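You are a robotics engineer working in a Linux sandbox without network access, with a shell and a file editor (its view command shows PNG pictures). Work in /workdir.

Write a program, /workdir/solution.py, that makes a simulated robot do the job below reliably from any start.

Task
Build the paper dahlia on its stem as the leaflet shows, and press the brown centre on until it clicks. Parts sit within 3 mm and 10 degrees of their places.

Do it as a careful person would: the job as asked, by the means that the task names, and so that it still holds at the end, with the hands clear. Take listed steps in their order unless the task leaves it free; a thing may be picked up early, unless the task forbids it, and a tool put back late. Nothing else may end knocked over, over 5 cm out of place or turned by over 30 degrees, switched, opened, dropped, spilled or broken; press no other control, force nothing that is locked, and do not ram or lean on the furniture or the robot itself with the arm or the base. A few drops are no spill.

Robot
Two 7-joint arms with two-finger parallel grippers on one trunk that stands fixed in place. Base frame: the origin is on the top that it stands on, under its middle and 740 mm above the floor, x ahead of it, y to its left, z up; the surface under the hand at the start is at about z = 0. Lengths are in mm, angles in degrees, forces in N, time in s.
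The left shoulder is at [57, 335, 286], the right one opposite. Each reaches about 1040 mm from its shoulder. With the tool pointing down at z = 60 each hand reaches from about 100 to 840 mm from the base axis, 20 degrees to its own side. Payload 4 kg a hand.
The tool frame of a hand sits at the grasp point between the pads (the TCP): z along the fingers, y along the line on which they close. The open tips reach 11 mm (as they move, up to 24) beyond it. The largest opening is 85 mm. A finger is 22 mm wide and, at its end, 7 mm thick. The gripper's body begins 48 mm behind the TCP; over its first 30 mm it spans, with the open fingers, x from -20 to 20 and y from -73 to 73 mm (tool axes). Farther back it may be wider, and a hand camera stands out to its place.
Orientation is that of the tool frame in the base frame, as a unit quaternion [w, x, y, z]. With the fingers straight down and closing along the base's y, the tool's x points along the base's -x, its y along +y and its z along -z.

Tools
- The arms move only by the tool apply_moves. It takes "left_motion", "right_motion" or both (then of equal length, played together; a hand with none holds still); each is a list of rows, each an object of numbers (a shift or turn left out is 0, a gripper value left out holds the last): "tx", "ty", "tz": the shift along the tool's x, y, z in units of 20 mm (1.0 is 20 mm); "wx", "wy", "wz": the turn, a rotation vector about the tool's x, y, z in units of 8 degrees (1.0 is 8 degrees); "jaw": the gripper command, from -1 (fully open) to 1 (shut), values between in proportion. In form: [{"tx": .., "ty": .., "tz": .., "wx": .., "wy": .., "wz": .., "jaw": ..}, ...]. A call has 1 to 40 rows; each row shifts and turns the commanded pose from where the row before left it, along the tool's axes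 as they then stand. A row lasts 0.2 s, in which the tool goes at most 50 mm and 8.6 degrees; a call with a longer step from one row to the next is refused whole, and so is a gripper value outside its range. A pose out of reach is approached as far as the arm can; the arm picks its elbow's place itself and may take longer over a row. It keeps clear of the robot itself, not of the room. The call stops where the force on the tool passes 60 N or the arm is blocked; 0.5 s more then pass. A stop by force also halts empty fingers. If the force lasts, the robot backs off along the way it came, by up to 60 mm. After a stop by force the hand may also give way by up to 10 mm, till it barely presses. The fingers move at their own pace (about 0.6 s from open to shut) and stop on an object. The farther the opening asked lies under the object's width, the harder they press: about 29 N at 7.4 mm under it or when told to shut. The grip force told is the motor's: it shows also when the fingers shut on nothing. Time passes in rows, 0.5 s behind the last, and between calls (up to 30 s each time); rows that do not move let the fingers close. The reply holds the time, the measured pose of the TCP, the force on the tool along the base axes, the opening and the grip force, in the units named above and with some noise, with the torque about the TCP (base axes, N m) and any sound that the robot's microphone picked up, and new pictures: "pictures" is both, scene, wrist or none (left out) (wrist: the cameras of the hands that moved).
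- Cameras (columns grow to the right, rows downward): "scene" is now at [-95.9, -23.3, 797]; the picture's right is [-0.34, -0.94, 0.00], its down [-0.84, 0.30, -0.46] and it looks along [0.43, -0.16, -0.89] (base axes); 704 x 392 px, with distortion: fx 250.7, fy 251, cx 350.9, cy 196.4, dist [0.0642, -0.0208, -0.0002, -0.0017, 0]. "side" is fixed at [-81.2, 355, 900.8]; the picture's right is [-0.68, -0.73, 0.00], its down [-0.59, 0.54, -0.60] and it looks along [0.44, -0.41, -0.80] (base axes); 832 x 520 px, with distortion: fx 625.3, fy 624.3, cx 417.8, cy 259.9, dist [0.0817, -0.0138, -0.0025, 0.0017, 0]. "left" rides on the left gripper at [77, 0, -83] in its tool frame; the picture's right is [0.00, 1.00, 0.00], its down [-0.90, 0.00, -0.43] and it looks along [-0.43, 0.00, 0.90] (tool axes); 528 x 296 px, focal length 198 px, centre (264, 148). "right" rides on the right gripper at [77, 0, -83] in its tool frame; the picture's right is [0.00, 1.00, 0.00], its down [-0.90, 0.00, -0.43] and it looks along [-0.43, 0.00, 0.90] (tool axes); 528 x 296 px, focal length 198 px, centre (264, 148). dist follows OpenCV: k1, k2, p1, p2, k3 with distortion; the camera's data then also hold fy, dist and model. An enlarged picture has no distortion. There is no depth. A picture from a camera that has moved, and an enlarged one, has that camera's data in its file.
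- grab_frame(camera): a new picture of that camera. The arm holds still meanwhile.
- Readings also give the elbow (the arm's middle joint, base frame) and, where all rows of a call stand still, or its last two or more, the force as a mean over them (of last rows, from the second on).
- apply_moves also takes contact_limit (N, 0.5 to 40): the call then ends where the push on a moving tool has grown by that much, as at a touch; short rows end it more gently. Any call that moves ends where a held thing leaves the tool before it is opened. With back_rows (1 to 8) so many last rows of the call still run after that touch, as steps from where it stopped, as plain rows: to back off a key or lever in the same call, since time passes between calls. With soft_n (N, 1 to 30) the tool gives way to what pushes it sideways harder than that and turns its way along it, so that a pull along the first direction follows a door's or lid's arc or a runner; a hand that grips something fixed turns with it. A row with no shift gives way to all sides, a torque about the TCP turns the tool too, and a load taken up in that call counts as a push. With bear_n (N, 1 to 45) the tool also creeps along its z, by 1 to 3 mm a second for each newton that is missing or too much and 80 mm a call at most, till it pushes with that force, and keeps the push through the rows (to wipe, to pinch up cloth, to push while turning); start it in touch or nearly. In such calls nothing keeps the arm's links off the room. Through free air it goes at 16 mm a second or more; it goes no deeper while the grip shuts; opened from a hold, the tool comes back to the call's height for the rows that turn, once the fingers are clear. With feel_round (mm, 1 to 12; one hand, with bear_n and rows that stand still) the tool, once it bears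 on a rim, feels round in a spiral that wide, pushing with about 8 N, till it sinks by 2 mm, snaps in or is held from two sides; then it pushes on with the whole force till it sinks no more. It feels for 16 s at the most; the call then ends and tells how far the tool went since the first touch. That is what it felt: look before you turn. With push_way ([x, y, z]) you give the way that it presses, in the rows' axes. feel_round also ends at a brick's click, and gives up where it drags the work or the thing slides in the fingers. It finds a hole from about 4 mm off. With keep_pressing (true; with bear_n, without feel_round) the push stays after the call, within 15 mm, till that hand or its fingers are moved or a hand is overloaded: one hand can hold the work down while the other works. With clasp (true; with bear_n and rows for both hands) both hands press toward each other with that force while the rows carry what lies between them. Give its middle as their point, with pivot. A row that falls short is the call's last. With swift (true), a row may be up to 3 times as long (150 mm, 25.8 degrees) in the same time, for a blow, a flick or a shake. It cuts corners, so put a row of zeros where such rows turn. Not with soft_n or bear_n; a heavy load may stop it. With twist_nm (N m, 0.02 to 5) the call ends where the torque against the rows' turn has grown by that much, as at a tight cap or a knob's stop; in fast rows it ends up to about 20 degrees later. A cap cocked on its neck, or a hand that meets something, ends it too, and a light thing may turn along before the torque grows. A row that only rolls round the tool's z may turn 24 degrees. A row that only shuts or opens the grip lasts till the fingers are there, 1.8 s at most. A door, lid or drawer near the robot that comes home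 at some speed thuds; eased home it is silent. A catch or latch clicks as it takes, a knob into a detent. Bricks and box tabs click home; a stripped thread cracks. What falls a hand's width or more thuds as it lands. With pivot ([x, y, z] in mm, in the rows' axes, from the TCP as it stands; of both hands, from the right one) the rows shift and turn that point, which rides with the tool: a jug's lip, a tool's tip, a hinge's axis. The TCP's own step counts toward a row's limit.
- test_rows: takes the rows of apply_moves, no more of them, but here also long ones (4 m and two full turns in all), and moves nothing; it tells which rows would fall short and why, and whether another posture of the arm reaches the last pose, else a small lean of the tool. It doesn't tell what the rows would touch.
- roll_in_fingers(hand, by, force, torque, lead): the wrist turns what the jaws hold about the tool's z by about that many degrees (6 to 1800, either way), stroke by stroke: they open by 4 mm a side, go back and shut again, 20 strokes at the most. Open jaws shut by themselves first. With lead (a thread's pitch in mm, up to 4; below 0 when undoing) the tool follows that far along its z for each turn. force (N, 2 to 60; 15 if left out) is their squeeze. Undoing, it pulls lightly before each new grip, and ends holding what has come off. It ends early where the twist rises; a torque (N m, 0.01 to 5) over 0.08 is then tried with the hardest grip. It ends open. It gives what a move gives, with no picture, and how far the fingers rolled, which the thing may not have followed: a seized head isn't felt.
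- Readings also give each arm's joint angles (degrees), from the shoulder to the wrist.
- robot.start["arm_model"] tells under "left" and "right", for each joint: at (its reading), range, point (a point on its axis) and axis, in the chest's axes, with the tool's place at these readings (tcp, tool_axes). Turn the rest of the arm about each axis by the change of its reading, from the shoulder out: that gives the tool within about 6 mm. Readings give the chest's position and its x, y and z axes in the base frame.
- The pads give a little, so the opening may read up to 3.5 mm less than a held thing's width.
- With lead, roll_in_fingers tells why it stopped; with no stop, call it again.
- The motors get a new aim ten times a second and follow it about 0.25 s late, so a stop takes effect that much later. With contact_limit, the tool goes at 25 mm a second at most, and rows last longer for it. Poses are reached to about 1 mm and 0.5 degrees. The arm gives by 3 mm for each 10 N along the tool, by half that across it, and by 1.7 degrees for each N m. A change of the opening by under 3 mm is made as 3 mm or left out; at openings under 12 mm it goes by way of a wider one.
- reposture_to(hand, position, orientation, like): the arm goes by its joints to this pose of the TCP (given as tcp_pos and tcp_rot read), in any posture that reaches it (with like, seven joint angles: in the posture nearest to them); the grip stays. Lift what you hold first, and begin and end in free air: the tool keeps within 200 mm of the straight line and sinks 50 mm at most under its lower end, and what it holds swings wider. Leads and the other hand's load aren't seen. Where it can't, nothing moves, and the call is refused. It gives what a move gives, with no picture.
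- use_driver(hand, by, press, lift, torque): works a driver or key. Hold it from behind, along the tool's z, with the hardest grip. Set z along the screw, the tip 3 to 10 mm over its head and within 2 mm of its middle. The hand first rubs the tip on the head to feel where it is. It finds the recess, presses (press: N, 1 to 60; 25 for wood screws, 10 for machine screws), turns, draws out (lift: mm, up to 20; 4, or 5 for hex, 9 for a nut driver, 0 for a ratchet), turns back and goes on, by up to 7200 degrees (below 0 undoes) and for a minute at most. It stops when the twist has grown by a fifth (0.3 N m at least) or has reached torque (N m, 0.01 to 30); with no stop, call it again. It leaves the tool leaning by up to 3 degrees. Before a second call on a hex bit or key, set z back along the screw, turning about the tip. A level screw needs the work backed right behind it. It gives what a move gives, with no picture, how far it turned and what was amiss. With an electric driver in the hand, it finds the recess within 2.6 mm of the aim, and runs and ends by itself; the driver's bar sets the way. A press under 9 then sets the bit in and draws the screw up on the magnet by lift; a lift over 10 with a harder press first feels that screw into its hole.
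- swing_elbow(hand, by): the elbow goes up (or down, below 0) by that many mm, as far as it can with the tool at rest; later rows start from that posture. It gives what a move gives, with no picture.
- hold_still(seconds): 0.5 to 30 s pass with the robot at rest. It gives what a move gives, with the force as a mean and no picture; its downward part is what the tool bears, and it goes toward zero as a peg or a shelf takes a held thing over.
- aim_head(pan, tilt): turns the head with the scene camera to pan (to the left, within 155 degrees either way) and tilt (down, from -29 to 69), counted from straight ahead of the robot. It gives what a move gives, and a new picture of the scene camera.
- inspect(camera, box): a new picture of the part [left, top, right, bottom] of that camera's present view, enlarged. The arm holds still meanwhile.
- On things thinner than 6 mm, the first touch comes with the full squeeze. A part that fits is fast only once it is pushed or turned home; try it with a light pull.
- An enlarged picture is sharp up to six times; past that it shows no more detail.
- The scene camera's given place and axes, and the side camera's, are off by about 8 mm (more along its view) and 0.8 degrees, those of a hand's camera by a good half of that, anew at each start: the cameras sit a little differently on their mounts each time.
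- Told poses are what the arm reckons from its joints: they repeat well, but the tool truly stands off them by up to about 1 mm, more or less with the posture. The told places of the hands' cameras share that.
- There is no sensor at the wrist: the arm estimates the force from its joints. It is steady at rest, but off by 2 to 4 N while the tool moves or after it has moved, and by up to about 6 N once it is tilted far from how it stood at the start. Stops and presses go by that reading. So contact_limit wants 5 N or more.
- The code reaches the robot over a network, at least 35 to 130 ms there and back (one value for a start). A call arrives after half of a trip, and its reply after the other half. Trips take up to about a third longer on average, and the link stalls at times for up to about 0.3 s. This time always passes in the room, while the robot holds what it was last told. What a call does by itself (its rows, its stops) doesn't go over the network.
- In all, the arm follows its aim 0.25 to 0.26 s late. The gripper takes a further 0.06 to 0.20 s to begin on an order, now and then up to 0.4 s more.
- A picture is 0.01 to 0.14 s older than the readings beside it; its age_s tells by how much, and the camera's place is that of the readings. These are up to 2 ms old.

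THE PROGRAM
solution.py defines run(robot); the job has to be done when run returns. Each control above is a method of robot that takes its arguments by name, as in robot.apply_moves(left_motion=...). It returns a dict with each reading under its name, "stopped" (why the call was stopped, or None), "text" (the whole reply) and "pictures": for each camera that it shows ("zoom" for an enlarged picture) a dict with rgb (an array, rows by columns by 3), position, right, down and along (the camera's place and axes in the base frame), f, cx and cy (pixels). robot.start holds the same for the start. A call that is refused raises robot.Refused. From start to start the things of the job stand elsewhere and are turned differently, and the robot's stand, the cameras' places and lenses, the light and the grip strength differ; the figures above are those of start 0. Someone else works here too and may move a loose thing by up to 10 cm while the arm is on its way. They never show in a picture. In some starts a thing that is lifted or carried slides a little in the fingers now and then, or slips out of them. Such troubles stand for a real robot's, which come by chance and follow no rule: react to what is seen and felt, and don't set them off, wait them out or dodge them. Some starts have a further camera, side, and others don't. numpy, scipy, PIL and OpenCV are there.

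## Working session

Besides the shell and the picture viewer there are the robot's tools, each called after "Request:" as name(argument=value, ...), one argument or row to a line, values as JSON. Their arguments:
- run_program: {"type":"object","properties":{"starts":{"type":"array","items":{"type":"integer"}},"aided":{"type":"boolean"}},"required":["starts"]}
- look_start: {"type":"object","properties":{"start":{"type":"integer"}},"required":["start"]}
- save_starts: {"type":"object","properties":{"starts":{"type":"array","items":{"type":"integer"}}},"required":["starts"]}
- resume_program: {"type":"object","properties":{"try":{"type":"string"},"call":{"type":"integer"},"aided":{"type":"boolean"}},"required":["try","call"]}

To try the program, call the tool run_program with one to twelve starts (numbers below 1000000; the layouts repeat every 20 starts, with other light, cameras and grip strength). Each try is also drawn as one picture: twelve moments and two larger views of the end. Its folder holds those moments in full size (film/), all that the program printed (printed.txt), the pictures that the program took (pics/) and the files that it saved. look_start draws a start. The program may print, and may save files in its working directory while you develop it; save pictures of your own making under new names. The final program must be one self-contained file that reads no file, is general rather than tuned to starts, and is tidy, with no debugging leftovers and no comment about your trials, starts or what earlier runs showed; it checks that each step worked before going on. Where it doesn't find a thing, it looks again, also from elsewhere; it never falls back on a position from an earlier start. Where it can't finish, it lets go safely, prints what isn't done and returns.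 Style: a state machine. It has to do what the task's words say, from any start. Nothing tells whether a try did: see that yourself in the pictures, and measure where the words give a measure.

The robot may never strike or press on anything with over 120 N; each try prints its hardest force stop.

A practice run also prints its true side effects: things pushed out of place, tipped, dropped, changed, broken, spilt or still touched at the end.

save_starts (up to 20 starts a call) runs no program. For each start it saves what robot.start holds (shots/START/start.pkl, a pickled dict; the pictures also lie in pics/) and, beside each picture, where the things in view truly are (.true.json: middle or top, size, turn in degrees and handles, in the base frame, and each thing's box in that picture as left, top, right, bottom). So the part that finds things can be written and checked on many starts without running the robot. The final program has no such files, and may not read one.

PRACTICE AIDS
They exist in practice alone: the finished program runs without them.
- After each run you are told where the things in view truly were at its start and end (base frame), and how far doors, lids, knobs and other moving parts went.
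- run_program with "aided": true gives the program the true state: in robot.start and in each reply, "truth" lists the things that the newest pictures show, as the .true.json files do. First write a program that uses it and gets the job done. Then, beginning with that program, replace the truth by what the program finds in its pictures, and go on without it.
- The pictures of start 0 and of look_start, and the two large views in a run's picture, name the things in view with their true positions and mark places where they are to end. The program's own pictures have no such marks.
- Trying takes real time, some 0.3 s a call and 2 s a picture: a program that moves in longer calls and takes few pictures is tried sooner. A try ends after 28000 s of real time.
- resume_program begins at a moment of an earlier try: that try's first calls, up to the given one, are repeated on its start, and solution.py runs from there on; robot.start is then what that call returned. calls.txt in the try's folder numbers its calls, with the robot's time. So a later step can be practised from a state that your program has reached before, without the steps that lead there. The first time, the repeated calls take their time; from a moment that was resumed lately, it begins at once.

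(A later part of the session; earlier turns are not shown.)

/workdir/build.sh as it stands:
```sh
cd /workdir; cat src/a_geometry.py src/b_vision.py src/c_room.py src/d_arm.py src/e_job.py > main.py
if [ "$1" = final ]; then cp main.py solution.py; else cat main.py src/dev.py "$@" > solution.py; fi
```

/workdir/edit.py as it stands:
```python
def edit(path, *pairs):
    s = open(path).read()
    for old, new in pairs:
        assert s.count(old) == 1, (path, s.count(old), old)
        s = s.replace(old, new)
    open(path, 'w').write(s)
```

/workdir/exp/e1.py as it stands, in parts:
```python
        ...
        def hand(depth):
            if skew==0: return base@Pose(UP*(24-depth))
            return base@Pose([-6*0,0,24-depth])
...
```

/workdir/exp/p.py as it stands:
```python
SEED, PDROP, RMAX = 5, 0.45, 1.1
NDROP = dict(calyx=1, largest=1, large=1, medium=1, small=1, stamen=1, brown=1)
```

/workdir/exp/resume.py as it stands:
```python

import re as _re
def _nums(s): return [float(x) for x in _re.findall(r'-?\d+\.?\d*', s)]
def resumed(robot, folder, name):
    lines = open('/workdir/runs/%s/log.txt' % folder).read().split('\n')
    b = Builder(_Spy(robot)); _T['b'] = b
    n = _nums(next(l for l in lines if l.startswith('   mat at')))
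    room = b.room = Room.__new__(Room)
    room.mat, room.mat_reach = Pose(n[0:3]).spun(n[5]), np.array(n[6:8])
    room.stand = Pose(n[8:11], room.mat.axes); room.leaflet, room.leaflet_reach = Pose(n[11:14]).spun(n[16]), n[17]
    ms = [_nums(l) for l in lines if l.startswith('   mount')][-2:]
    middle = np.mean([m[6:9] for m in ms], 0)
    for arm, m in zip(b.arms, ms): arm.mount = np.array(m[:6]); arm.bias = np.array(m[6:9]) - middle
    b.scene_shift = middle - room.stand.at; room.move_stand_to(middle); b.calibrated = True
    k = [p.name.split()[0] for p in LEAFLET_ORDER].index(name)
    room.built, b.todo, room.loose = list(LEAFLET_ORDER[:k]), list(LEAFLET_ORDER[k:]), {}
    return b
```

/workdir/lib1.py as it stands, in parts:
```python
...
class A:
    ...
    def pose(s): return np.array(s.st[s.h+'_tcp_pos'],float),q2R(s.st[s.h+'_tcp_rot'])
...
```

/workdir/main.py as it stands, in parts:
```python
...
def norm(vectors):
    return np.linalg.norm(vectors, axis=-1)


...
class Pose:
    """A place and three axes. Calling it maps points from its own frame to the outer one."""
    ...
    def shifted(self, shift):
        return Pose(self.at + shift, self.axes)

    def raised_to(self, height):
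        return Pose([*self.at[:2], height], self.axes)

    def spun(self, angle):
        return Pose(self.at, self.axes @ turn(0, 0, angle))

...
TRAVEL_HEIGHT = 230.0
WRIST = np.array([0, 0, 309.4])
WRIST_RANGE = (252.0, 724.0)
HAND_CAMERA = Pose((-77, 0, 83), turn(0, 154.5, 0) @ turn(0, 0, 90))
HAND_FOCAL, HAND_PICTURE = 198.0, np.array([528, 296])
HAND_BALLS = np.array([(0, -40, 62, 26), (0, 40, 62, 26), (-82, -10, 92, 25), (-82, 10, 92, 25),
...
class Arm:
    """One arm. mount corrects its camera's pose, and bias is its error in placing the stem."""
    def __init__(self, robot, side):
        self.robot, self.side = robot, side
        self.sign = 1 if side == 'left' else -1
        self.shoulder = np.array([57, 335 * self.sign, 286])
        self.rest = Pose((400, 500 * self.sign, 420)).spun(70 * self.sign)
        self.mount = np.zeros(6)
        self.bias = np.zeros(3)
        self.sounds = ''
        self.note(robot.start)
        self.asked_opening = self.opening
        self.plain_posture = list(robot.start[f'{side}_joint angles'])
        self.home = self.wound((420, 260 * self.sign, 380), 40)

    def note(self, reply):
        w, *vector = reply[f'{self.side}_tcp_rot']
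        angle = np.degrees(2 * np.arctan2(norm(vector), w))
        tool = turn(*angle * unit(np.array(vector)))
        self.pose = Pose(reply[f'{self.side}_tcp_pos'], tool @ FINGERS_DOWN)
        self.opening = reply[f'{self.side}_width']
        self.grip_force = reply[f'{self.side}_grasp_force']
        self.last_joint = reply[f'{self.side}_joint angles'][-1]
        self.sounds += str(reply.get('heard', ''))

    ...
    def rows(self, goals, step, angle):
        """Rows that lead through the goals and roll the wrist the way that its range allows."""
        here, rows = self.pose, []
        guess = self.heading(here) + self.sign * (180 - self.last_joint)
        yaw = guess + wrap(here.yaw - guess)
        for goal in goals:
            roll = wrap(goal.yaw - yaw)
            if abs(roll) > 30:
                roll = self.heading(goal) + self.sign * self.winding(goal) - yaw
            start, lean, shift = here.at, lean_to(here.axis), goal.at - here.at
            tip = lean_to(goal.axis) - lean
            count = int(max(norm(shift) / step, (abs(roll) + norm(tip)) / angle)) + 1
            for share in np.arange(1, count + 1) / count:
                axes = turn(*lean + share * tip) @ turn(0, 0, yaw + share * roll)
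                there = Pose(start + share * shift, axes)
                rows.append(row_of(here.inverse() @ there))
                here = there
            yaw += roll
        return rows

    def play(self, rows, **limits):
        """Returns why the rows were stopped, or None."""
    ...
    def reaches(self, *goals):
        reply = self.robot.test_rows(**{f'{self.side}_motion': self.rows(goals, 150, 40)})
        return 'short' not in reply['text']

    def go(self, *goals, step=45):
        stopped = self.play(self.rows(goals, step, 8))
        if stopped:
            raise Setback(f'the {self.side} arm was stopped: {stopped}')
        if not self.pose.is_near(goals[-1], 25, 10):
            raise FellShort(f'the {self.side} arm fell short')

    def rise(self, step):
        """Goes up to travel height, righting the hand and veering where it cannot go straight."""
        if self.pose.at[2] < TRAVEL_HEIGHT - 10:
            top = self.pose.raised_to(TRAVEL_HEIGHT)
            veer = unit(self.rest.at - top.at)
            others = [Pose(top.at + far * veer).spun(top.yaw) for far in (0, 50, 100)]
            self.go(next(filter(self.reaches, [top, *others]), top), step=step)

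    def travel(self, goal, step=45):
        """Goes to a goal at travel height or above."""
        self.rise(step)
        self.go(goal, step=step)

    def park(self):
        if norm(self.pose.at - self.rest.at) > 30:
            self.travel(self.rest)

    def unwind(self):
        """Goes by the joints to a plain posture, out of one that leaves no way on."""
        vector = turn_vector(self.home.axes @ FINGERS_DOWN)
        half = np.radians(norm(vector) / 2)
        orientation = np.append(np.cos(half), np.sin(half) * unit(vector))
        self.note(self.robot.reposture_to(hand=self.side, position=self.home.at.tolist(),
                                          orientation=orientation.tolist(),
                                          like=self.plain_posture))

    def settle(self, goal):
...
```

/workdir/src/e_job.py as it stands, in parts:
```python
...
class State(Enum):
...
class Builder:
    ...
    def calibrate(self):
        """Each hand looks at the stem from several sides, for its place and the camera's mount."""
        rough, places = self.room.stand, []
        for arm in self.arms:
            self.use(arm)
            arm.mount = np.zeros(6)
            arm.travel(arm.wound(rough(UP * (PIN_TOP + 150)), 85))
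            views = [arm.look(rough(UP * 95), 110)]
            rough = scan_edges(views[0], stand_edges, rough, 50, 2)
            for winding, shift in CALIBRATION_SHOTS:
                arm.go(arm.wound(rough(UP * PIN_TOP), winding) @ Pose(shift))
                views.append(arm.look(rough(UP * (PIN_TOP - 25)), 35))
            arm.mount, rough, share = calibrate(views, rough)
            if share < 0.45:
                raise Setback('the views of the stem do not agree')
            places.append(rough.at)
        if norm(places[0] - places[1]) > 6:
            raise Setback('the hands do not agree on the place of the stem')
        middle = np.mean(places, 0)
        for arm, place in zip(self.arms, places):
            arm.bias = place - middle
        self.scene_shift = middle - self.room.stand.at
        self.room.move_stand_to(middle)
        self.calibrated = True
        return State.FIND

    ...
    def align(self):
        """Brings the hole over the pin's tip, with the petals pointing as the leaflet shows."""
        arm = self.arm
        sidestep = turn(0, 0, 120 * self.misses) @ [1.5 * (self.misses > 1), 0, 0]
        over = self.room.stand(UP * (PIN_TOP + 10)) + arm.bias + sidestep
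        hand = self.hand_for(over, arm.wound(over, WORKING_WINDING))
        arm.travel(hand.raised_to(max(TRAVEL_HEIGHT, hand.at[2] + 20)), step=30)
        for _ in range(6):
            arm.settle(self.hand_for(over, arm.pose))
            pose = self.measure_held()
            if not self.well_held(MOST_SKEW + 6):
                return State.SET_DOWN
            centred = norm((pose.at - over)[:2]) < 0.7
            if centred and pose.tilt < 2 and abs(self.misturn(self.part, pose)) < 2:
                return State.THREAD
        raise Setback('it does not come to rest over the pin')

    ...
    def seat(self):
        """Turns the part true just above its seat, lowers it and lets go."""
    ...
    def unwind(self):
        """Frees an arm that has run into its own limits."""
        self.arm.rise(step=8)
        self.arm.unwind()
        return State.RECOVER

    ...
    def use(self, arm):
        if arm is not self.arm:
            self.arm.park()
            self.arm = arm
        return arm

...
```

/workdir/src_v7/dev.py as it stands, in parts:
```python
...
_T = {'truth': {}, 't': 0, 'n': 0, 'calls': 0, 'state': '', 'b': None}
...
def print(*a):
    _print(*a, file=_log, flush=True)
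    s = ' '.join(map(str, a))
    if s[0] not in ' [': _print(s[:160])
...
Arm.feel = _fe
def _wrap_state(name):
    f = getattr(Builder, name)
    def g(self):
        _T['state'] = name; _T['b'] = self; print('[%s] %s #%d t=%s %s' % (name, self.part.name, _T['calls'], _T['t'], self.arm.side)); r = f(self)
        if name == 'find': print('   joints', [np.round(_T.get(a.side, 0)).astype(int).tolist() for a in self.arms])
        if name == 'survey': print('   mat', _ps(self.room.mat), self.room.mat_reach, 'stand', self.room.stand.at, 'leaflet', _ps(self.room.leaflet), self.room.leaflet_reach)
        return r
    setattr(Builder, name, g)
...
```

```bash
cd /workdir; python3 - <<'E'
import glob, re, ast, numpy as np
rows=[]
for f in sorted(glob.glob('runs/03[3-9]*/log.txt')+glob.glob('runs/04*/log.txt')):
    js=[ast.literal_eval(l.split('joints ')[1]) for l in open(f) if l.startswith('   joints')]
    if f.split('/')[1][:3] in('040','041','042'):
        print(f.split('/')[1], 'L', [j[0][0] for j in js], 'R', [j[1][0] for j in js])
E
grep -c "joint 1 at its end" runs/0[34]*/log.txt | grep -v ":0"
```

```text
040_start200 L [-60, -55, -18, -18, -22, -17, -4, -14] R [-45, -45, -36, -6, -15, -15, -15, -15]
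040_start201 L [-41, -54, -19, -19, -26, -26, -26] R [100, 98, 98, 100, 100, 25, 1]
040_start202 L [-67, -76, -54, -54, -71, -71, -64, -56] R [-42, -55, -55, -13, -20, -22, -32, -32]
040_start203 L [-50, -163, -159, -76, -70, -70, -29, -29, -36, -36, -36] R [-48, -60, -60, -58, -18, 12, 16, 24, 18, 20, -2]
040_start204 L [-44, -62, -12, -12, -18, -18, -18, -31, -31] R [110, 101, 101, 100, 98, 100, 98, 100, 100]
040_start205 L [-59, -60, -26, -26, -65, -160, -160] R [-44, -44, -37, -29, -29, -19, -50]
040_start206 L [-55, -56, -7, -7, -13, -13, -13, -24] R [-49, -49, -49, 2, 2, 6, 7, -2]
040_start207 L [-58, -60, -23, -23, -9, -9, -13, -39, -51] R [-48, -48, -37, 1, -13, 9, 0, 97, 97]
040_start208 L [-59, -51, -20, -20, -23, -23, -23] R [-46, -46, -34, 0, 0, 3, -12]
040_start209 L [-41, -27, -26, -8, -8, -10, -25, -53, -76] R [-48, -48, -48, -47, -12, -20, -3, -14, -28]
041_start210 L [-9, -16, 8, 8, 8, 8, 8] R [104, 97, 97, 100, 99, 97, 25]
041_start211 L [-47, -52, -35, -35, -76, -76, -74] R [-45, -45, -35, -30, -30, -18, -23]
041_start212 L [-34, -38, -44, -44, -54, -54, -54, -40] R [-25, -32, -22, -16, -24, -61, -73, -73]
041_start213 L [-58, -59, -17, -17, -25, -37, -35, -35, -49] R [-46, -46, -34, -2, 98, -55, -75, -75, -77]
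041_start214 L [-51, -29, -8, -8, -12, -12, -21] R [-60, -159, -159, -159, -158, -161, -76]
041_start215 L [-57, -49, -20, -20, -24, -24, -24, -24] R [-44, -44, -35, -29, -40, -44, -71, -159]
041_start216 L [-47, -77, -75, -75, -76, -76, -76] R [-162, -76, -68, -47, -47, -47, -48]
041_start217 L [-58, -49, -14, -14, -16, -16, -41, -46] R [-50, -50, -38, -10, -17, -14, -21, -21]
041_start218 L [-40, -30, -12, -12, -18, -18, -17, -17] R [-40, -40, -40, 8, -1, 3, -7, -52]
041_start219 L [-56, -56, -4, -4, -10, -10, -60, -77] R [-45, -48, -48, -28, -76, -75, -75, -76]
042_start160 L [-55, -49, -13, -13, -17, -3, -3, -5, -2] R [-45, -45, -34, -8, -15, -15, -17, -16, -8]
042_start161 L [-46, -50, -51, -24, -11, -11, -11, -18, -18, -18, -18, -19] R [-46, -58, -58, -45, -54, -12, 19, 19, 99, 8, -6, -6]
042_start162 L [116, 98, 123, 96, 96, 10, 10, 5, 17, -12] R [-45, -58, -58, -58, -21, -28, -31, -46, -46, -46]
042_start163 L [-50, -163, -161, -161, -76, -76, -76, -164, -164, -163, -159, -168] R [-46, -59, -44, -36, -57, -43, -68, -42, -55, -55, -55, -26]
042_start164 L [-8, -11, -11, -15, -15, -15, -15, -15, -17, -17, -24, -24, -24, -32, -45, -47, -36] R [-27, -34, -38, -38, -26, -26, -52, -60, -76, -59, -42, -23, -22, -46, -56, -56, -56]
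042_start165 L [-53, -52, -31, -31, -31, -31, -54, -54, -61, -61, -77, -164, -164, -163, -160, -168] R [-43, -43, -35, -38, -36, -28, 8, 20, 20, 22, 25, 24, 7, 12, 12, 5]
042_start166 L [-56, -45, -42, -19, -19, 101] R [-48, -48, -48, -37, 4, 9]
042_start167 L [-56, -51, -27, -12, -15, 14, 0, 6, 6, 6] R [-46, -46, -41, 103, 103, 103, 98, 98, 104, 106]
042_start168 L [-58, -34, -32, 5, 16, 16, -50, -50, -50, -50, -50, -59, -59, -57, -57, -54] R [-43, -43, -43, -33, -52, -6, 4, 4, -4, -7, -8, 6, -3, 0, 6, 6]
042_start169 L [-55, -55, -20, -20, -20, -20, -23, -24, -24, -24, -24, -64, -77] R [-43, -43, -46, -47, -44, -12, -18, -15, -8, 5, 6, -11, -28]
runs/034_start143/log.txt:2
runs/034_start154/log.txt:2
runs/040_start201/log.txt:1
runs/040_start204/log.txt:1
runs/041_start210/log.txt:1
runs/042_start162/log.txt:43
runs/042_start166/log.txt:8
runs/042_start167/log.txt:124
```

```bash
cd /workdir; python3 - <<'E'
from edit import edit
edit('src/d_arm.py',
("WRIST_RANGE = (252.0, 724.0)\n", "WRIST_RANGE = (252.0, 724.0)\nPLAIN_POSTURE = [-15.0, 20.0, -50.0, 85.0, 15.0, 85.0, 140.0]\n"),
("        self.plain_posture = list(robot.start[f'{side}_joint angles'])\n", ""),
("        self.last_joint = reply[f'{self.side}_joint angles'][-1]\n", "        self.joints = np.array(reply[f'{self.side}_joint angles'])\n"),
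("(180 - self.last_joint)", "(180 - self.joints[-1])"),
("""    def park(self):
        if norm(self.pose.at - self.rest.at) > 30:
            self.travel(self.rest)

    def unwind(self):
        \"\"\"Goes by the joints to a plain posture, out of one that leaves no way on.\"\"\"
        vector""",
"""    def park(self):
        \"\"\"Goes out of the way, with the shoulder's joints far from the ends of their ranges.\"\"\"
        if norm(self.pose.at - self.rest.at) > 30:
            self.travel(self.rest)
        if np.abs(self.joints - PLAIN_POSTURE)[:3].max() > 70:
            self.unwind(step=45)
            self.go(self.rest)

    def unwind(self, step=25):
        \"\"\"Goes as near to home as its posture lets it, and on by the joints to a plain posture.\"\"\"
        self.rise(step=8)
        self.play(self.rows([self.home], step, 8))
        vector"""),
("like=self.plain_posture", "like=PLAIN_POSTURE"))
edit('src/e_job.py',
("""        self.arm.rise(step=8)
        self.arm.unwind()
""", """        self.arm.unwind()
"""),
("""        arm.travel(hand.raised_to(max(TRAVEL_HEIGHT, hand.at[2] + 20)), step=30)
""", """        above = hand.raised_to(max(TRAVEL_HEIGHT, hand.at[2] + 20))
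        if not arm.reaches(above, hand.shifted(self.room.seat(self.part).at - over)):
            arm.unwind()
        arm.travel(above, step=30)
"""),
("""        for arm in self.arms:
            arm.park()
        pan""", """        for arm in self.arms:
            self.use(arm).park()
        pan"""))
edit('src/dev.py',
("def _wrap_state(name):", """_unw = Arm.unwind
def _un(self, step=25):
    j = self.joints; t = _T['t']
    try: _unw(self, step)
    finally: print('   unwind', self.side, j.round().astype(int).tolist(), '->', self.joints.round().astype(int).tolist(), '%.1fs' % (_T['t'] - t))
Arm.unwind = _un
def _wrap_state(name):"""))
E
cat > exp/stuck.py <<'E'
def run(robot):
    b = resumed(robot, FOLDER, NAME); b.arm = b.arms[SIDE]; arm = b.arm
    b.found = Pose((400, 0, 9)); b.held = Pose((0.3, -0.3, -29.8)).spun(SPIN); arm.asked_opening = 11.4
    b.survey = lambda: State.ALIGN
    b.find = lambda: State.DONE
    b.run()
E
echo "FOLDER, NAME, SIDE, SPIN = '042_start167', 'large', 1, 45" > exp/p.py; sh build.sh exp/p.py exp/resume.py exp/stuck.py; awk 'length>100' main.py; sed -n 440,448p runs/042_start167/calls.txt; grep -n -A3 "^\[align\] large" runs/042_start166/log.txt | cut -c1-200 | sed -n 1,14p;  grep -B2 "^\[align\] large" runs/042_start166/log.txt | grep rel | cut -c1-200
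```

```text
440 607.1 s test_rows
441 608.8 s apply_moves
442 609.9 s hold_still
443 610.0 s inspect
444 613.5 s apply_moves
445 614.4 s apply_moves
446 615.4 s apply_moves
447 616.2 s apply_moves
448 617.1 s apply_moves
60:[align] largest petal ring #181 t=233.7 left
61-   d014 0.92 at[313.4 -23.  174.7] lean[-0.1  0.1] yaw -39.1 | rel at[  1.1   0.3 -28.3] lean[-0.  -0.7] yaw -100.4 w 18.5  TRUE c[312.0, -26.0, 181.0] yaw -142.0 tilt 0 z[175.0, 188.0]
62-   d015 0.94 at[314.1 -23.3 173.6] lean[-0.  -0.2] yaw -38.6 | rel at[  0.9   0.7 -28.6] lean[ 0.1 -0.7] yaw -100.3 w 18.5  TRUE c[313.0, -27.0, 180.0] yaw -141.0 tilt 0 z[173.0, 187.0]
63-[thread] largest petal ring #192 t=243.8 left
--
83:[align] large petal ring #241 t=308.2 right
84-DROP large petal ring at [ 49.1 -65.3 221.3] r=80
85-large petal ring, align: dropped
86-[recover] large petal ring #245 t=313.9 right
--
125:[align] large petal ring #331 t=433.8 left
126-     #332 t=436.6 apply_moves stopped= heard=None [323.9, 33.0, 230.5] [0.6, -2.2, -1.0] w 20.0 ['left hand out of reach, approached as far as the arm can: row 9 (row 9: joint 1 at its end (1 is a
127-large petal ring, align: the left arm fell short
128-[unwind] large petal ring #332 t=436.6 left
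   d013 0.97 at[414.3 157.4 200.9] lean[0.4 0.2] yaw 17.3 | rel at[  1.   -0.4 -28.7] lean[ 0.1 -0.7] yaw -100.3 w 18.5  TRUE c[416.0, 153.0, 208.0] yaw -86.0 tilt 1 z[200.0, 216.0]
   d020 0.93 at[ 456.  -207.6  200.7] lean[-0.2 -0.2] yaw -91.2 | rel at[  0.6   0.5 -30.1] lean[-0.4 -0.2] yaw 44.5 w 20.0  TRUE c[456.0, -209.0, 212.0] yaw -91.0 tilt 0 z[201.0, 224.0]
   d027 0.98 at[360.5 226.9 200.5] lean[-1.  -0.2] yaw -11.3 | rel at[  0.8  -0.7 -29.3] lean[0.2 1. ] yaw -135.0 w 20.0  TRUE c[363.0, 227.0, 212.0] yaw 40.0 tilt 1 z[199.0, 224.0]
```

Request:
resume_program(
  try="042_start167",
  call=445,
  aided=true,
)

```text
start 167: the program ran to its end; ended at 672 s after 37 calls; force stops 0; side effects: none; picture: runs/043_start167/film.png
truly, at the start (base frame, mm): calyx middle [275.0, -206.0, 14.0], turned -164.0 degrees; largest petal ring middle [415.0, 152.0, 16.0], turned -90.0 degrees; large petal ring middle [422.0, -237.0, 20.0], turned -90.0 degrees; medium petal ring middle [241.0, 344.0, 24.0], turned 127.0 degrees; small petal ring middle [229.0, 179.0, 25.0], turned 144.0 degrees; stamen ring middle [225.0, -371.0, 21.0], turned -105.0 degrees; flower centre middle [449.0, 274.0, 23.0], turned -54.0 degrees; dahlia leaflet middle [629.0, -10.0, 133.0], turned -91.0 degrees; dahlia project board middle [360.0, -25.0, 5.0], turned -90.0 degrees; dahlia stem stand middle [315.0, -25.0, 86.0], turned -90.0 degrees
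truly, at the end (base frame, mm): calyx middle [315.0, -25.0, 99.0], turned -92.0 degrees; largest petal ring middle [313.0, -27.0, 110.0], turned -142.0 degrees; large petal ring middle [317.0, -24.0, 125.0], turned 13.0 degrees; medium petal ring middle [241.0, 344.0, 24.0], turned 127.0 degrees; small petal ring middle [229.0, 179.0, 25.0], turned 144.0 degrees; stamen ring middle [225.0, -371.0, 21.0], turned -105.0 degrees; flower centre middle [449.0, 274.0, 23.0], turned -54.0 degrees
The dahlia is built and its centre has clicked on.
```

```bash
cd /workdir; cut -c1-220 runs/043_start167/log.txt; echo "FOLDER, NAME, SIDE, SPIN = '042_start166', 'large', 0, -135" > exp/p.py; sh build.sh exp/p.py exp/resume.py exp/stuck.py
```

```text
[align] large petal ring #0 t=0 right
     test_rows: right hand would fall short: row 1, 2 (row 1: joint 1 at its end (1 is at the shoulder); short by 8.0 mm and 4.0 degrees; another posture of the arm reaches the last pose)
   unwind right [175, -41, 94, 104, 42, 76, 53] -> [-24, 10, -43, 84, 7, 88, 133] 625.7s
   d001 0.97 at[316.7 -23.2 174. ] lean[-0.6  0.1] yaw 13.2 | rel at[  1.    1.  -29.8] lean[-0.3 -0.2] yaw 45.0 w 19.9  TRUE c[318.0, -23.0, 185.0] yaw 13.0 tilt 1 z[173.0, 197.0]
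   d002 0.95 at[316.1 -24.2 173.9] lean[-0.1 -0. ] yaw 12.7 | rel at[  1.5   1.  -29.8] lean[-0.3 -0.1] yaw 45.0 w 19.9  TRUE c[317.0, -24.0, 185.0] yaw 13.0 tilt 0 z[174.0, 196.0]
   d003 0.96 at[315.7 -23.7 174.5] lean[-0.1 -0. ] yaw 13.2 | rel at[  1.3   0.9 -29.7] lean[-0.3 -0.1] yaw 45.0 w 19.9  TRUE c[317.0, -24.0, 186.0] yaw 13.0 tilt 0 z[174.0, 197.0]
[thread] large petal ring #19 t=640.8 right
   feel [ -0.   -0.  -56.5] left 1.2 [314.2 -23.7 148.9]
[seat] large petal ring #20 t=647.6 right
   d004 0.83 at[315.8 -23.7 119.2] lean[-0.1 -0.1] yaw 13.2 | rel at[  1.4   0.7 -29.7] lean[-0.3 -0.2] yaw 45.0 w 19.9  TRUE c[317.0, -24.0, 130.0] yaw 13.0 tilt 0 z[119.0, 142.0]
   feel [-0.  -0.  -5.7] left 0.5 [314.5 -23.8 143.7]
[verify] large petal ring #25 t=653.7 right
   d005 0.90 at[315.5 -23.6 113.6] lean[-0.1  0.2] yaw -38.1   TRUE c[317.0, -24.0, 125.0] yaw 13.0 tilt 0 z[114.0, 136.0]
   d006 0.99 at[315.4 -24.3 103.8] lean[0.2 0.2] yaw -90.2   TRUE c[313.0, -27.0, 110.0] yaw -142.0 tilt 0 z[104.0, 117.0]
   d007 0.99 at[315.4 -24.3 103.8] lean[0.2 0.2] yaw -38.8   TRUE c[313.0, -27.0, 110.0] yaw -142.0 tilt 0 z[104.0, 117.0]
[recover] medium petal ring #33 t=660.0 right
   unwind left [6, 10, 41, 78, -6, 95, 144] -> [-24, 11, -43, 84, 7, 88, 133] 6.2s
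The dahlia is built and its centre has clicked on.
```

Request:
resume_program(
  try="042_start166",
  call=331,
  aided=true,
)

```text
start 166: the program ran to its end; ended at 486 s after 28 calls; force stops 0; side effects: none; picture: runs/044_start166/film.png
truly, at the start (base frame, mm): calyx middle [265.0, -187.0, 14.0], turned -172.0 degrees; largest petal ring middle [415.0, 152.0, 16.0], turned -90.0 degrees; large petal ring middle [455.0, -208.0, 20.0], turned -91.0 degrees; medium petal ring middle [246.0, 319.0, 24.0], turned -18.0 degrees; small petal ring middle [233.0, 115.0, 25.0], turned -34.0 degrees; stamen ring middle [240.0, -317.0, 21.0], turned -132.0 degrees; flower centre middle [477.0, 304.0, 23.0], turned -37.0 degrees; dahlia leaflet middle [641.0, -57.0, 133.0], turned -89.0 degrees; dahlia stem stand middle [315.0, -25.0, 86.0], turned -90.0 degrees; dahlia project board middle [360.0, -25.0, 5.0], turned -90.0 degrees
truly, at the end (base frame, mm): calyx middle [314.0, -24.0, 99.0], turned 152.0 degrees; largest petal ring middle [312.0, -26.0, 110.0], turned -142.0 degrees; large petal ring middle [317.0, -26.0, 125.0], turned -38.0 degrees; medium petal ring middle [246.0, 319.0, 24.0], turned -18.0 degrees; small petal ring middle [233.0, 115.0, 25.0], turned -34.0 degrees; stamen ring middle [240.0, -317.0, 21.0], turned -132.0 degrees; flower centre middle [477.0, 304.0, 23.0], turned -37.0 degrees
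The dahlia is built and its centre has clicked on.
```

```bash
cd /workdir; cut -c1-220 runs/044_start166/log.txt | head -8; grep unwind runs/044_start166/log.txt;  printf "SEED, PDROP, RMAX = 7, 0.45, 1.1\nNDROP = dict(calyx=1, largest=1, large=1, medium=1, small=1, stamen=1, brown=1)\n" > exp/p.py; sh build.sh exp/p.py exp/drop2.py
```

```text
[align] large petal ring #0 t=0 left
     test_rows: left hand would fall short: row 2, 3 (row 2: joint 1 at its end (1 is at the shoulder); short by 55.0 mm and 17.0 degrees; another posture of the arm reaches the last pose)
   unwind left [133, -18, 102, 116, 20, 62, 15] -> [-25, 11, -44, 84, 8, 88, 133] 445.0s
   d001 0.94 at[314.4 -22.9 174.8] lean[-0.9  0.4] yaw -90.0 | rel at[  0.7   0.6 -29.3] lean[-0.2  1. ] yaw -134.8 w 20.0  TRUE c[317.0, -26.0, 186.0] yaw -38.0 tilt 1 z[174.0, 198.0]
[thread] large petal ring #10 t=452.5 left
   feel [ -0.   -0.  -56.8] left -1.3 [314.  -23.6 146. ]
[seat] large petal ring #11 t=459.2 left
   d002 0.80 at[314.  -22.7 116.8] lean[-0.9  0.5] yaw -90.0 | rel at[  0.5   0.8 -29.2] lean[-0.1  1. ] yaw -134.7 w 20.0  TRUE c[317.0, -26.0, 128.0] yaw -38.0 tilt 1 z[116.0, 140.0]
   unwind left [133, -18, 102, 116, 20, 62, 15] -> [-25, 11, -44, 84, 8, 88, 133] 445.0s
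   unwind right [9, 10, 45, 77, -8, 96, 145] -> [-24, 11, -44, 84, 8, 88, 133] 7.4s
```

Request:
run_program(
  starts=[170,171,172,173,174,175,176,177,178,179,181,184],
  aided=true,
)

```text
start 170: the program ran to its end; ended at 872 s after 677 calls; force stops 0; side effects: none; picture: runs/045_start170/film.png
truly, at the start (base frame, mm): calyx middle [192.0, -276.0, 14.0], turned -7.0 degrees; largest petal ring middle [365.0, 52.0, 16.0], turned -90.0 degrees; large petal ring middle [372.0, -337.0, 20.0], turned -90.0 degrees; medium petal ring middle [251.0, 230.0, 24.0], turned 2.0 degrees; small petal ring middle [220.0, 25.0, 25.0], turned -90.0 degrees; stamen ring middle [252.0, -436.0, 21.0], turned 94.0 degrees; flower centre middle [356.0, 242.0, 23.0], turned -4.0 degrees; dahlia leaflet middle [584.0, -143.0, 133.0], turned -88.0 degrees; dahlia stem stand middle [265.0, -125.0, 86.0], turned -90.0 degrees; dahlia project board middle [310.0, -125.0, 5.0], turned -90.0 degrees
truly, at the end (base frame, mm): calyx middle [264.0, -125.0, 99.0], turned -98.0 degrees; largest petal ring middle [264.0, -127.0, 110.0], turned -89.0 degrees; large petal ring middle [267.0, -124.0, 125.0], turned 13.0 degrees; medium petal ring middle [265.0, -124.0, 139.0], turned 31.0 degrees; small petal ring middle [264.0, -125.0, 150.0], turned -30.0 degrees; stamen ring middle [265.0, -124.0, 156.0], turned -125.0 degrees; flower centre middle [265.0, -125.0, 168.0], turned -104.0 degrees
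DROP calyx at [ -57.5 -121.2  220.7] r=133
calyx, align: dropped
DROP largest petal ring at [ 13.1  24.2 221.5] r=26
largest petal ring, align: dropped
DROP large petal ring at [  54.2 -108.9  220.9] r=120
large petal ring, align: dropped
DROP medium petal ring at [ -4.7 104.8 220.4] r=102
medium petal ring, align: dropped
The dahlia is built and its centre has clicked on.

start 171: the program ran to its end; ended at 862 s after 651 calls; force stops 0; side effects: none; picture: runs/045_start171/film.png
truly, at the start (base frame, mm): calyx middle [246.0, -233.0, 14.0], turned -11.0 degrees; largest petal ring middle [427.0, 112.0, 16.0], turned -173.0 degrees; large petal ring middle [452.0, -247.0, 20.0], turned 180.0 degrees; medium petal ring middle [235.0, 305.0, 21.0], turned 179.0 degrees; small petal ring middle [203.0, 88.0, 23.0], turned -163.0 degrees; stamen ring middle [229.0, -368.0, 21.0], turned -89.0 degrees; flower centre middle [373.0, 248.0, 23.0], turned 175.0 degrees; dahlia leaflet middle [638.0, -64.0, 133.0], turned -92.0 degrees; dahlia stem stand middle [315.0, -75.0, 86.0], turned -90.0 degrees; dahlia project board middle [360.0, -75.0, 5.0], turned -90.0 degrees
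truly, at the end (base frame, mm): calyx middle [314.0, -75.0, 99.0], turned -32.0 degrees; largest petal ring middle [313.0, -73.0, 110.0], turned 117.0 degrees; large petal ring middle [317.0, -75.0, 125.0], turned 13.0 degrees; medium petal ring middle [315.0, -75.0, 139.0], turned 31.0 degrees; small petal ring middle [315.0, -75.0, 150.0], turned -90.0 degrees; stamen ring middle [315.0, -75.0, 156.0], turned 18.0 degrees; flower centre middle [315.0, -75.0, 168.0], turned 80.0 degrees
DROP calyx at [-36.8 -84.8 219.9] r=90
calyx, align: dropped
DROP large petal ring at [ 74.5 -92.1 220.3] r=116
large petal ring, align: dropped
DROP small petal ring at [-77.7 105.4 220.3] r=127
small petal ring, align: dropped
stamen ring, grasp: it has moved
The dahlia is built and its centre has clicked on.

start 172: the program ran to its end; ended at 916 s after 685 calls; force stops 0; side effects: none; picture: runs/045_start172/film.png
truly, at the start (base frame, mm): calyx middle [254.0, -299.0, 14.0], turned 116.0 degrees; largest petal ring middle [415.0, 52.0, 16.0], turned -90.0 degrees; large petal ring middle [433.0, -321.0, 20.0], turned 151.0 degrees; medium petal ring middle [243.0, 204.0, 24.0], turned 54.0 degrees; small petal ring middle [211.0, 16.0, 25.0], turned 102.0 degrees; stamen ring middle [215.0, -434.0, 21.0], turned 159.0 degrees; flower centre middle [464.0, 241.0, 23.0], turned -15.0 degrees; dahlia leaflet middle [639.0, -149.0, 133.0], turned -90.0 degrees; dahlia stem stand middle [315.0, -125.0, 86.0], turned -90.0 degrees; dahlia project board middle [360.0, -125.0, 5.0], turned -90.0 degrees
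truly, at the end (base frame, mm): calyx middle [315.0, -125.0, 99.0], turned 30.0 degrees; largest petal ring middle [313.0, -127.0, 110.0], turned -142.0 degrees; large petal ring middle [314.0, -127.0, 125.0], turned -142.0 degrees; medium petal ring middle [315.0, -125.0, 139.0], turned 30.0 degrees; small petal ring middle [315.0, -125.0, 150.0], turned 151.0 degrees; stamen ring middle [315.0, -125.0, 156.0], turned -54.0 degrees; flower centre middle [315.0, -125.0, 168.0], turned -117.0 degrees
DROP calyx at [ -7.2 -19.5 220.9] r=19
calyx, align: dropped
DROP medium petal ring at [-17.1  74.2 220.6] r=74
medium petal ring, align: dropped
The dahlia is built and its centre has clicked on.

start 173: the program ran to its end; ended at 872 s after 711 calls; force stops 0; side effects: none; picture: runs/045_start173/film.png
truly, at the start (base frame, mm): calyx middle [259.0, -186.0, 14.0], turned 149.0 degrees; largest petal ring middle [415.0, 152.0, 16.0], turned -90.0 degrees; large petal ring middle [422.0, -237.0, 20.0], turned -90.0 degrees; medium petal ring middle [202.0, 289.0, 22.0], turned 59.0 degrees; small petal ring middle [280.0, 124.0, 25.0], turned -90.0 degrees; stamen ring middle [224.0, -304.0, 21.0], turned 71.0 degrees; flower centre middle [508.0, 283.0, 23.0], turned 116.0 degrees; dahlia leaflet middle [631.0, -37.0, 133.0], turned -88.0 degrees; dahlia stem stand middle [315.0, -25.0, 86.0], turned -90.0 degrees; dahlia project board middle [360.0, -25.0, 5.0], turned -90.0 degrees
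truly, at the end (base frame, mm): calyx middle [315.0, -25.0, 99.0], turned -154.0 degrees; largest petal ring middle [313.0, -27.0, 110.0], turned -141.0 degrees; large petal ring middle [318.0, -24.0, 125.0], turned 14.0 degrees; medium petal ring middle [315.0, -25.0, 139.0], turned 151.0 degrees; small petal ring middle [315.0, -25.0, 150.0], turned -30.0 degrees; stamen ring middle [315.0, -25.0, 156.0], turned 54.0 degrees; flower centre middle [315.0, -25.0, 168.0], turned 23.0 degrees
DROP calyx at [ -45.2 -133.6  220.8] r=139
calyx, align: dropped
calyx, grasp: it has moved
DROP largest petal ring at [ 59.4 105.1 220.8] r=119
largest petal ring, align: dropped
DROP medium petal ring at [-49.2 123.7 219.9] r=134
medium petal ring, align: dropped
brown centre, align: the left arm was stopped: stopped in row 4 (left hand): the held thing left the tool; the commanded pose is now the measured one
The dahlia is built and its centre has clicked on.

start 174: the program ran to its end; ended at 710 s after 552 calls; force stops 0; side effects: none; picture: runs/045_start174/film.png
truly, at the start (base frame, mm): calyx middle [250.0, -138.0, 14.0], turned 36.0 degrees; largest petal ring middle [415.0, 202.0, 16.0], turned -90.0 degrees; large petal ring middle [422.0, -187.0, 20.0], turned -90.0 degrees; medium petal ring middle [231.0, 337.0, 24.0], turned 71.0 degrees; small petal ring middle [230.0, 174.0, 25.0], turned 1.0 degrees; stamen ring middle [262.0, -282.0, 21.0], turned -88.0 degrees; flower centre middle [454.0, 323.0, 23.0], turned 21.0 degrees; dahlia leaflet middle [636.0, -34.0, 133.0], turned -91.0 degrees; dahlia stem stand middle [315.0, 25.0, 86.0], turned -90.0 degrees; dahlia project board middle [360.0, 25.0, 5.0], turned -90.0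 degrees
truly, at the end (base frame, mm): calyx middle [314.0, 26.0, 99.0], turned 90.0 degrees; largest petal ring middle [317.0, 24.0, 110.0], turned -37.0 degrees; large petal ring middle [317.0, 26.0, 125.0], turned 13.0 degrees; medium petal ring middle [314.0, 25.0, 139.0], turned 90.0 degrees; small petal ring middle [314.0, 25.0, 150.0], turned 32.0 degrees; stamen ring middle [314.0, 25.0, 156.0], turned -125.0 degrees; flower centre middle [315.0, 25.0, 168.0], turned -75.0 degrees
largest petal ring, grasp: the fingers have not closed on it
The dahlia is built and its centre has clicked on.

start 175: the program ran to its end; ended at 914 s after 728 calls; force stops 0; side effects: none; picture: runs/045_start175/film.png
truly, at the start (base frame, mm): calyx middle [208.0, -195.0, 14.0], turned 84.0 degrees; largest petal ring middle [415.0, 152.0, 16.0], turned -90.0 degrees; large petal ring middle [436.0, -244.0, 20.0], turned -172.0 degrees; medium petal ring middle [224.0, 261.0, 24.0], turned 104.0 degrees; small petal ring middle [270.0, 125.0, 25.0], turned -90.0 degrees; stamen ring middle [238.0, -383.0, 21.0], turned -33.0 degrees; flower centre middle [372.0, 332.0, 23.0], turned -26.0 degrees; dahlia leaflet middle [638.0, -47.0, 133.0], turned -90.0 degrees; dahlia stem stand middle [315.0, -25.0, 86.0], turned -90.0 degrees; dahlia project board middle [360.0, -25.0, 5.0], turned -90.0 degrees
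truly, at the end (base frame, mm): calyx middle [315.0, -25.0, 99.0], turned 42.0 degrees; largest petal ring middle [312.0, -24.0, 110.0], turned 166.0 degrees; large petal ring middle [317.0, -27.0, 125.0], turned -37.0 degrees; medium petal ring middle [315.0, -25.0, 139.0], turned 151.0 degrees; small petal ring middle [315.0, -25.0, 150.0], turned -29.0 degrees; stamen ring middle [315.0, -26.0, 156.0], turned -163.0 degrees; flower centre middle [315.0, -25.0, 168.0], turned -135.0 degrees
calyx, lift: the left arm was stopped: stopped in row 3 (left hand): the held thing left the tool; the commanded pose is now the measured one
DROP largest petal ring at [ 29.1  54.  220.4] r=60
largest petal ring, align: dropped
DROP large petal ring at [ 12.  -22.  221.4] r=23
large petal ring, align: dropped
DROP stamen ring at [-17.1 -79.5 221.4] r=83
stamen ring, align: dropped
The dahlia is built and its centre has clicked on.

start 176: the program ran to its end; ended at 1298 s after 1017 calls; force stops 0; side effects: none; picture: runs/045_start176/film.png
truly, at the start (base frame, mm): calyx middle [225.0, 15.0, 14.0], turned -5.0 degrees; largest petal ring middle [415.0, 52.0, 16.0], turned -90.0 degrees; large petal ring middle [422.0, -337.0, 20.0], turned -90.0 degrees; medium petal ring middle [294.0, 262.0, 19.0], turned 176.0 degrees; small petal ring middle [425.0, 233.0, 25.0], turned -95.0 degrees; stamen ring middle [282.0, -478.0, 21.0], turned 75.0 degrees; flower centre middle [264.0, 107.0, 23.0], turned 156.0 degrees; dahlia leaflet middle [628.0, -109.0, 133.0], turned -92.0 degrees; dahlia stem stand middle [315.0, -125.0, 86.0], turned -90.0 degrees; dahlia project board middle [360.0, -125.0, 5.0], turned -90.0 degrees
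truly, at the end (base frame, mm): calyx middle [315.0, -124.0, 99.0], turned 90.0 degrees; largest petal ring middle [313.0, -127.0, 110.0], turned -143.0 degrees; large petal ring middle [316.0, -123.0, 125.0], turned 63.0 degrees; medium petal ring middle [315.0, -125.0, 139.0], turned -90.0 degrees; small petal ring middle [315.0, -125.0, 150.0], turned 149.0 degrees; stamen ring middle [315.0, -125.0, 156.0], turned -162.0 degrees; flower centre middle [315.0, -125.0, 168.0], turned -178.0 degrees
calyx, lift: the left arm was stopped: stopped in row 4 (left hand): the held thing left the tool; the commanded pose is now the measured one
DROP calyx at [-37.8  57.  221.4] r=67
calyx, align: dropped
DROP large petal ring at [ 46.5 -91.7 220.6] r=101
large petal ring, align: dropped
large petal ring, grasp: it has moved
large petal ring, lift: the right arm was stopped: stopped in row 5 (right hand): the held thing left the tool; the commanded pose is now the measured one
DROP medium petal ring at [ -2.2  66.1 220.7] r=64
medium petal ring, align: dropped
small petal ring, align: the left arm was stopped: stopped in row 4 (left hand): the held thing left the tool; the commanded pose is now the measured one
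brown centre, align: the left arm was stopped: stopped in row 5 (left hand): the held thing left the tool; the commanded pose is now the measured one
The dahlia is built and its centre has clicked on.

start 177: the program ran to its end; ended at 960 s after 725 calls; force stops 0; side effects: none; picture: runs/045_start177/film.png
truly, at the start (base frame, mm): calyx middle [205.0, -184.0, 13.0], turned -17.0 degrees; largest petal ring middle [415.0, 152.0, 16.0], turned -90.0 degrees; large petal ring middle [422.0, -237.0, 20.0], turned -90.0 degrees; medium petal ring middle [259.0, 338.0, 24.0], turned -61.0 degrees; small petal ring middle [226.0, 161.0, 25.0], turned -142.0 degrees; stamen ring middle [202.0, -318.0, 18.0], turned -105.0 degrees; flower centre middle [457.0, 299.0, 23.0], turned -78.0 degrees; dahlia stem stand middle [315.0, -25.0, 86.0], turned -90.0 degrees; dahlia project board middle [360.0, -25.0, 5.0], turned -90.0 degrees; dahlia leaflet middle [629.0, 11.0, 133.0], turned -90.0 degrees
truly, at the end (base frame, mm): calyx middle [315.0, -25.0, 99.0], turned -30.0 degrees; largest petal ring middle [312.0, -24.0, 110.0], turned 167.0 degrees; large petal ring middle [317.0, -24.0, 125.0], turned 14.0 degrees; medium petal ring middle [315.0, -25.0, 139.0], turned -91.0 degrees; small petal ring middle [315.0, -25.0, 150.0], turned -92.0 degrees; stamen ring middle [315.0, -25.0, 156.0], turned -162.0 degrees; flower centre middle [315.0, -25.0, 168.0], turned 154.0 degrees
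largest petal ring, lift: the left arm was stopped: stopped in row 5 (left hand): the held thing left the tool; the commanded pose is now the measured one
DROP medium petal ring at [-10.4  64.8 220.4] r=62
medium petal ring, align: dropped
brown centre, align: the left arm was stopped: stopped in row 8 (left hand): the held thing left the tool; the commanded pose is now the measured one
The dahlia is built and its centre has clicked on.

start 178: the program ran to its end; ended at 893 s after 653 calls; force stops 0; side effects: none; picture: runs/045_start178/film.png
truly, at the start (base frame, mm): calyx middle [191.0, -152.0, 14.0], turned 28.0 degrees; largest petal ring middle [365.0, 202.0, 16.0], turned -90.0 degrees; large petal ring middle [390.0, -156.0, 20.0], turned 108.0 degrees; medium petal ring middle [232.0, 393.0, 24.0], turned 71.0 degrees; small petal ring middle [204.0, 197.0, 25.0], turned -170.0 degrees; stamen ring middle [165.0, -283.0, 21.0], turned 33.0 degrees; flower centre middle [137.0, 83.0, 12.0], turned 72.0 degrees; dahlia leaflet middle [594.0, 50.0, 133.0], turned -91.0 degrees; dahlia stem stand middle [265.0, 25.0, 86.0], turned -90.0 degrees; dahlia project board middle [310.0, 25.0, 5.0], turned -90.0 degrees
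truly, at the end (base frame, mm): calyx middle [265.0, 25.0, 99.0], turned 38.0 degrees; largest petal ring middle [266.0, 28.0, 110.0], turned 64.0 degrees; large petal ring middle [263.0, 26.0, 125.0], turned 169.0 degrees; medium petal ring middle [264.0, 25.0, 139.0], turned -91.0 degrees; small petal ring middle [265.0, 26.0, 150.0], turned -148.0 degrees; stamen ring middle [264.0, 25.0, 156.0], turned -126.0 degrees; flower centre middle [265.0, 25.0, 168.0], turned 131.0 degrees
DROP largest petal ring at [ 30.6  55.8 221.1] r=61
largest petal ring, align: dropped
DROP stamen ring at [ -7.8 -26.  222.5] r=25
stamen ring, align: dropped
The dahlia is built and its centre has clicked on.

start 179: the program ran to its end; ended at 1065 s after 849 calls; force stops 0; side effects: none; picture: runs/045_start179/film.png
truly, at the start (base frame, mm): calyx middle [375.0, -364.0, 14.0], turned 155.0 degrees; largest petal ring middle [415.0, 152.0, 16.0], turned -90.0 degrees; large petal ring middle [447.0, -208.0, 20.0], turned -179.0 degrees; medium petal ring middle [204.0, 247.0, 22.0], turned 87.0 degrees; small petal ring middle [270.0, 125.0, 25.0], turned -90.0 degrees; stamen ring middle [195.0, -333.0, 15.0], turned 74.0 degrees; flower centre middle [496.0, 300.0, 23.0], turned 89.0 degrees; dahlia stem stand middle [315.0, -25.0, 86.0], turned -90.0 degrees; dahlia leaflet middle [632.0, -14.0, 133.0], turned -91.0 degrees; dahlia project board middle [360.0, -25.0, 5.0], turned -90.0 degrees
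truly, at the end (base frame, mm): calyx middle [315.0, -24.0, 99.0], turned -150.0 degrees; largest petal ring middle [312.0, -26.0, 110.0], turned -142.0 degrees; large petal ring middle [315.0, -27.0, 125.0], turned -91.0 degrees; medium petal ring middle [315.0, -24.0, 139.0], turned -91.0 degrees; small petal ring middle [315.0, -24.0, 150.0], turned -28.0 degrees; stamen ring middle [315.0, -24.0, 156.0], turned 16.0 degrees; flower centre middle [315.0, -25.0, 168.0], turned -5.0 degrees
DROP calyx at [  22.6 -125.7  220.6] r=127
calyx, align: dropped
DROP large petal ring at [ 56.1 -76.8 221.1] r=93
large petal ring, align: dropped
The dahlia is built and its centre has clicked on.

start 181: the program ran to its end; ended at 841 s after 643 calls; force stops 0; side effects: none; picture: runs/045_start181/film.png
truly, at the start (base frame, mm): calyx middle [242.0, -314.0, 14.0], turned -177.0 degrees; largest petal ring middle [415.0, 102.0, 16.0], turned -90.0 degrees; large petal ring middle [443.0, -264.0, 20.0], turned 95.0 degrees; medium petal ring middle [319.0, 256.0, 24.0], turned -96.0 degrees; small petal ring middle [200.0, 78.0, 22.0], turned -44.0 degrees; stamen ring middle [234.0, -426.0, 21.0], turned -118.0 degrees; flower centre middle [491.0, 215.0, 23.0], turned 5.0 degrees; dahlia stem stand middle [315.0, -75.0, 86.0], turned -90.0 degrees; dahlia project board middle [360.0, -75.0, 5.0], turned -90.0 degrees; dahlia leaflet middle [644.0, -98.0, 133.0], turned -91.0 degrees
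truly, at the end (base frame, mm): calyx middle [315.0, -74.0, 99.0], turned 148.0 degrees; largest petal ring middle [312.0, -77.0, 110.0], turned -141.0 degrees; large petal ring middle [312.0, -74.0, 125.0], turned 166.0 degrees; medium petal ring middle [315.0, -74.0, 139.0], turned -148.0 degrees; small petal ring middle [315.0, -75.0, 150.0], turned 33.0 degrees; stamen ring middle [314.0, -75.0, 156.0], turned 53.0 degrees; flower centre middle [315.0, -75.0, 168.0], turned -94.0 degrees
DROP calyx at [-18.6 -59.  220.7] r=57
calyx, align: dropped
DROP medium petal ring at [ -1.4  25.2 220.9] r=26
medium petal ring, align: dropped
DROP stamen ring at [ -6.6 -28.7 219.7] r=30
stamen ring, align: dropped
The dahlia is built and its centre has clicked on.

start 184: the program ran to its end; ended at 893 s after 733 calls; force stops 0; side effects: none; picture: runs/045_start184/film.png
truly, at the start (base frame, mm): calyx middle [245.0, -298.0, 14.0], turned -18.0 degrees; largest petal ring middle [415.0, 52.0, 16.0], turned -90.0 degrees; large petal ring middle [430.0, -285.0, 20.0], turned 95.0 degrees; medium petal ring middle [250.0, 230.0, 24.0], turned 61.0 degrees; small petal ring middle [226.0, 3.0, 25.0], turned -174.0 degrees; stamen ring middle [196.0, -458.0, 15.0], turned 94.0 degrees; flower centre middle [506.0, 223.0, 23.0], turned 166.0 degrees; dahlia leaflet middle [648.0, -136.0, 133.0], turned -90.0 degrees; dahlia stem stand middle [315.0, -125.0, 86.0], turned -90.0 degrees; dahlia project board middle [360.0, -125.0, 5.0], turned -90.0 degrees
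truly, at the end (base frame, mm): calyx middle [316.0, -124.0, 99.0], turned -31.0 degrees; largest petal ring middle [314.0, -125.0, 110.0], turned -146.0 degrees; large petal ring middle [316.0, -126.0, 125.0], turned -91.0 degrees; medium petal ring middle [316.0, -124.0, 139.0], turned 147.0 degrees; small petal ring middle [316.0, -124.0, 150.0], turned 149.0 degrees; stamen ring middle [316.0, -124.0, 156.0], turned 125.0 degrees; flower centre middle [316.0, -124.0, 168.0], turned 68.0 degrees
DROP large petal ring at [  74.3 -107.8  221.4] r=129
large petal ring, align: dropped
DROP medium petal ring at [-19.5 100.  220.6] r=100
medium petal ring, align: dropped
medium petal ring, lift: the right arm was stopped: stopped in row 6 (right hand): the held thing left the tool; the commanded pose is now the measured one
DROP small petal ring at [-62.2  82.8 220. ] r=101
small petal ring, align: dropped
DROP stamen ring at [  17.4 -105.1  221.3] r=106
stamen ring, align: dropped
The dahlia is built and its centre has clicked on.
```

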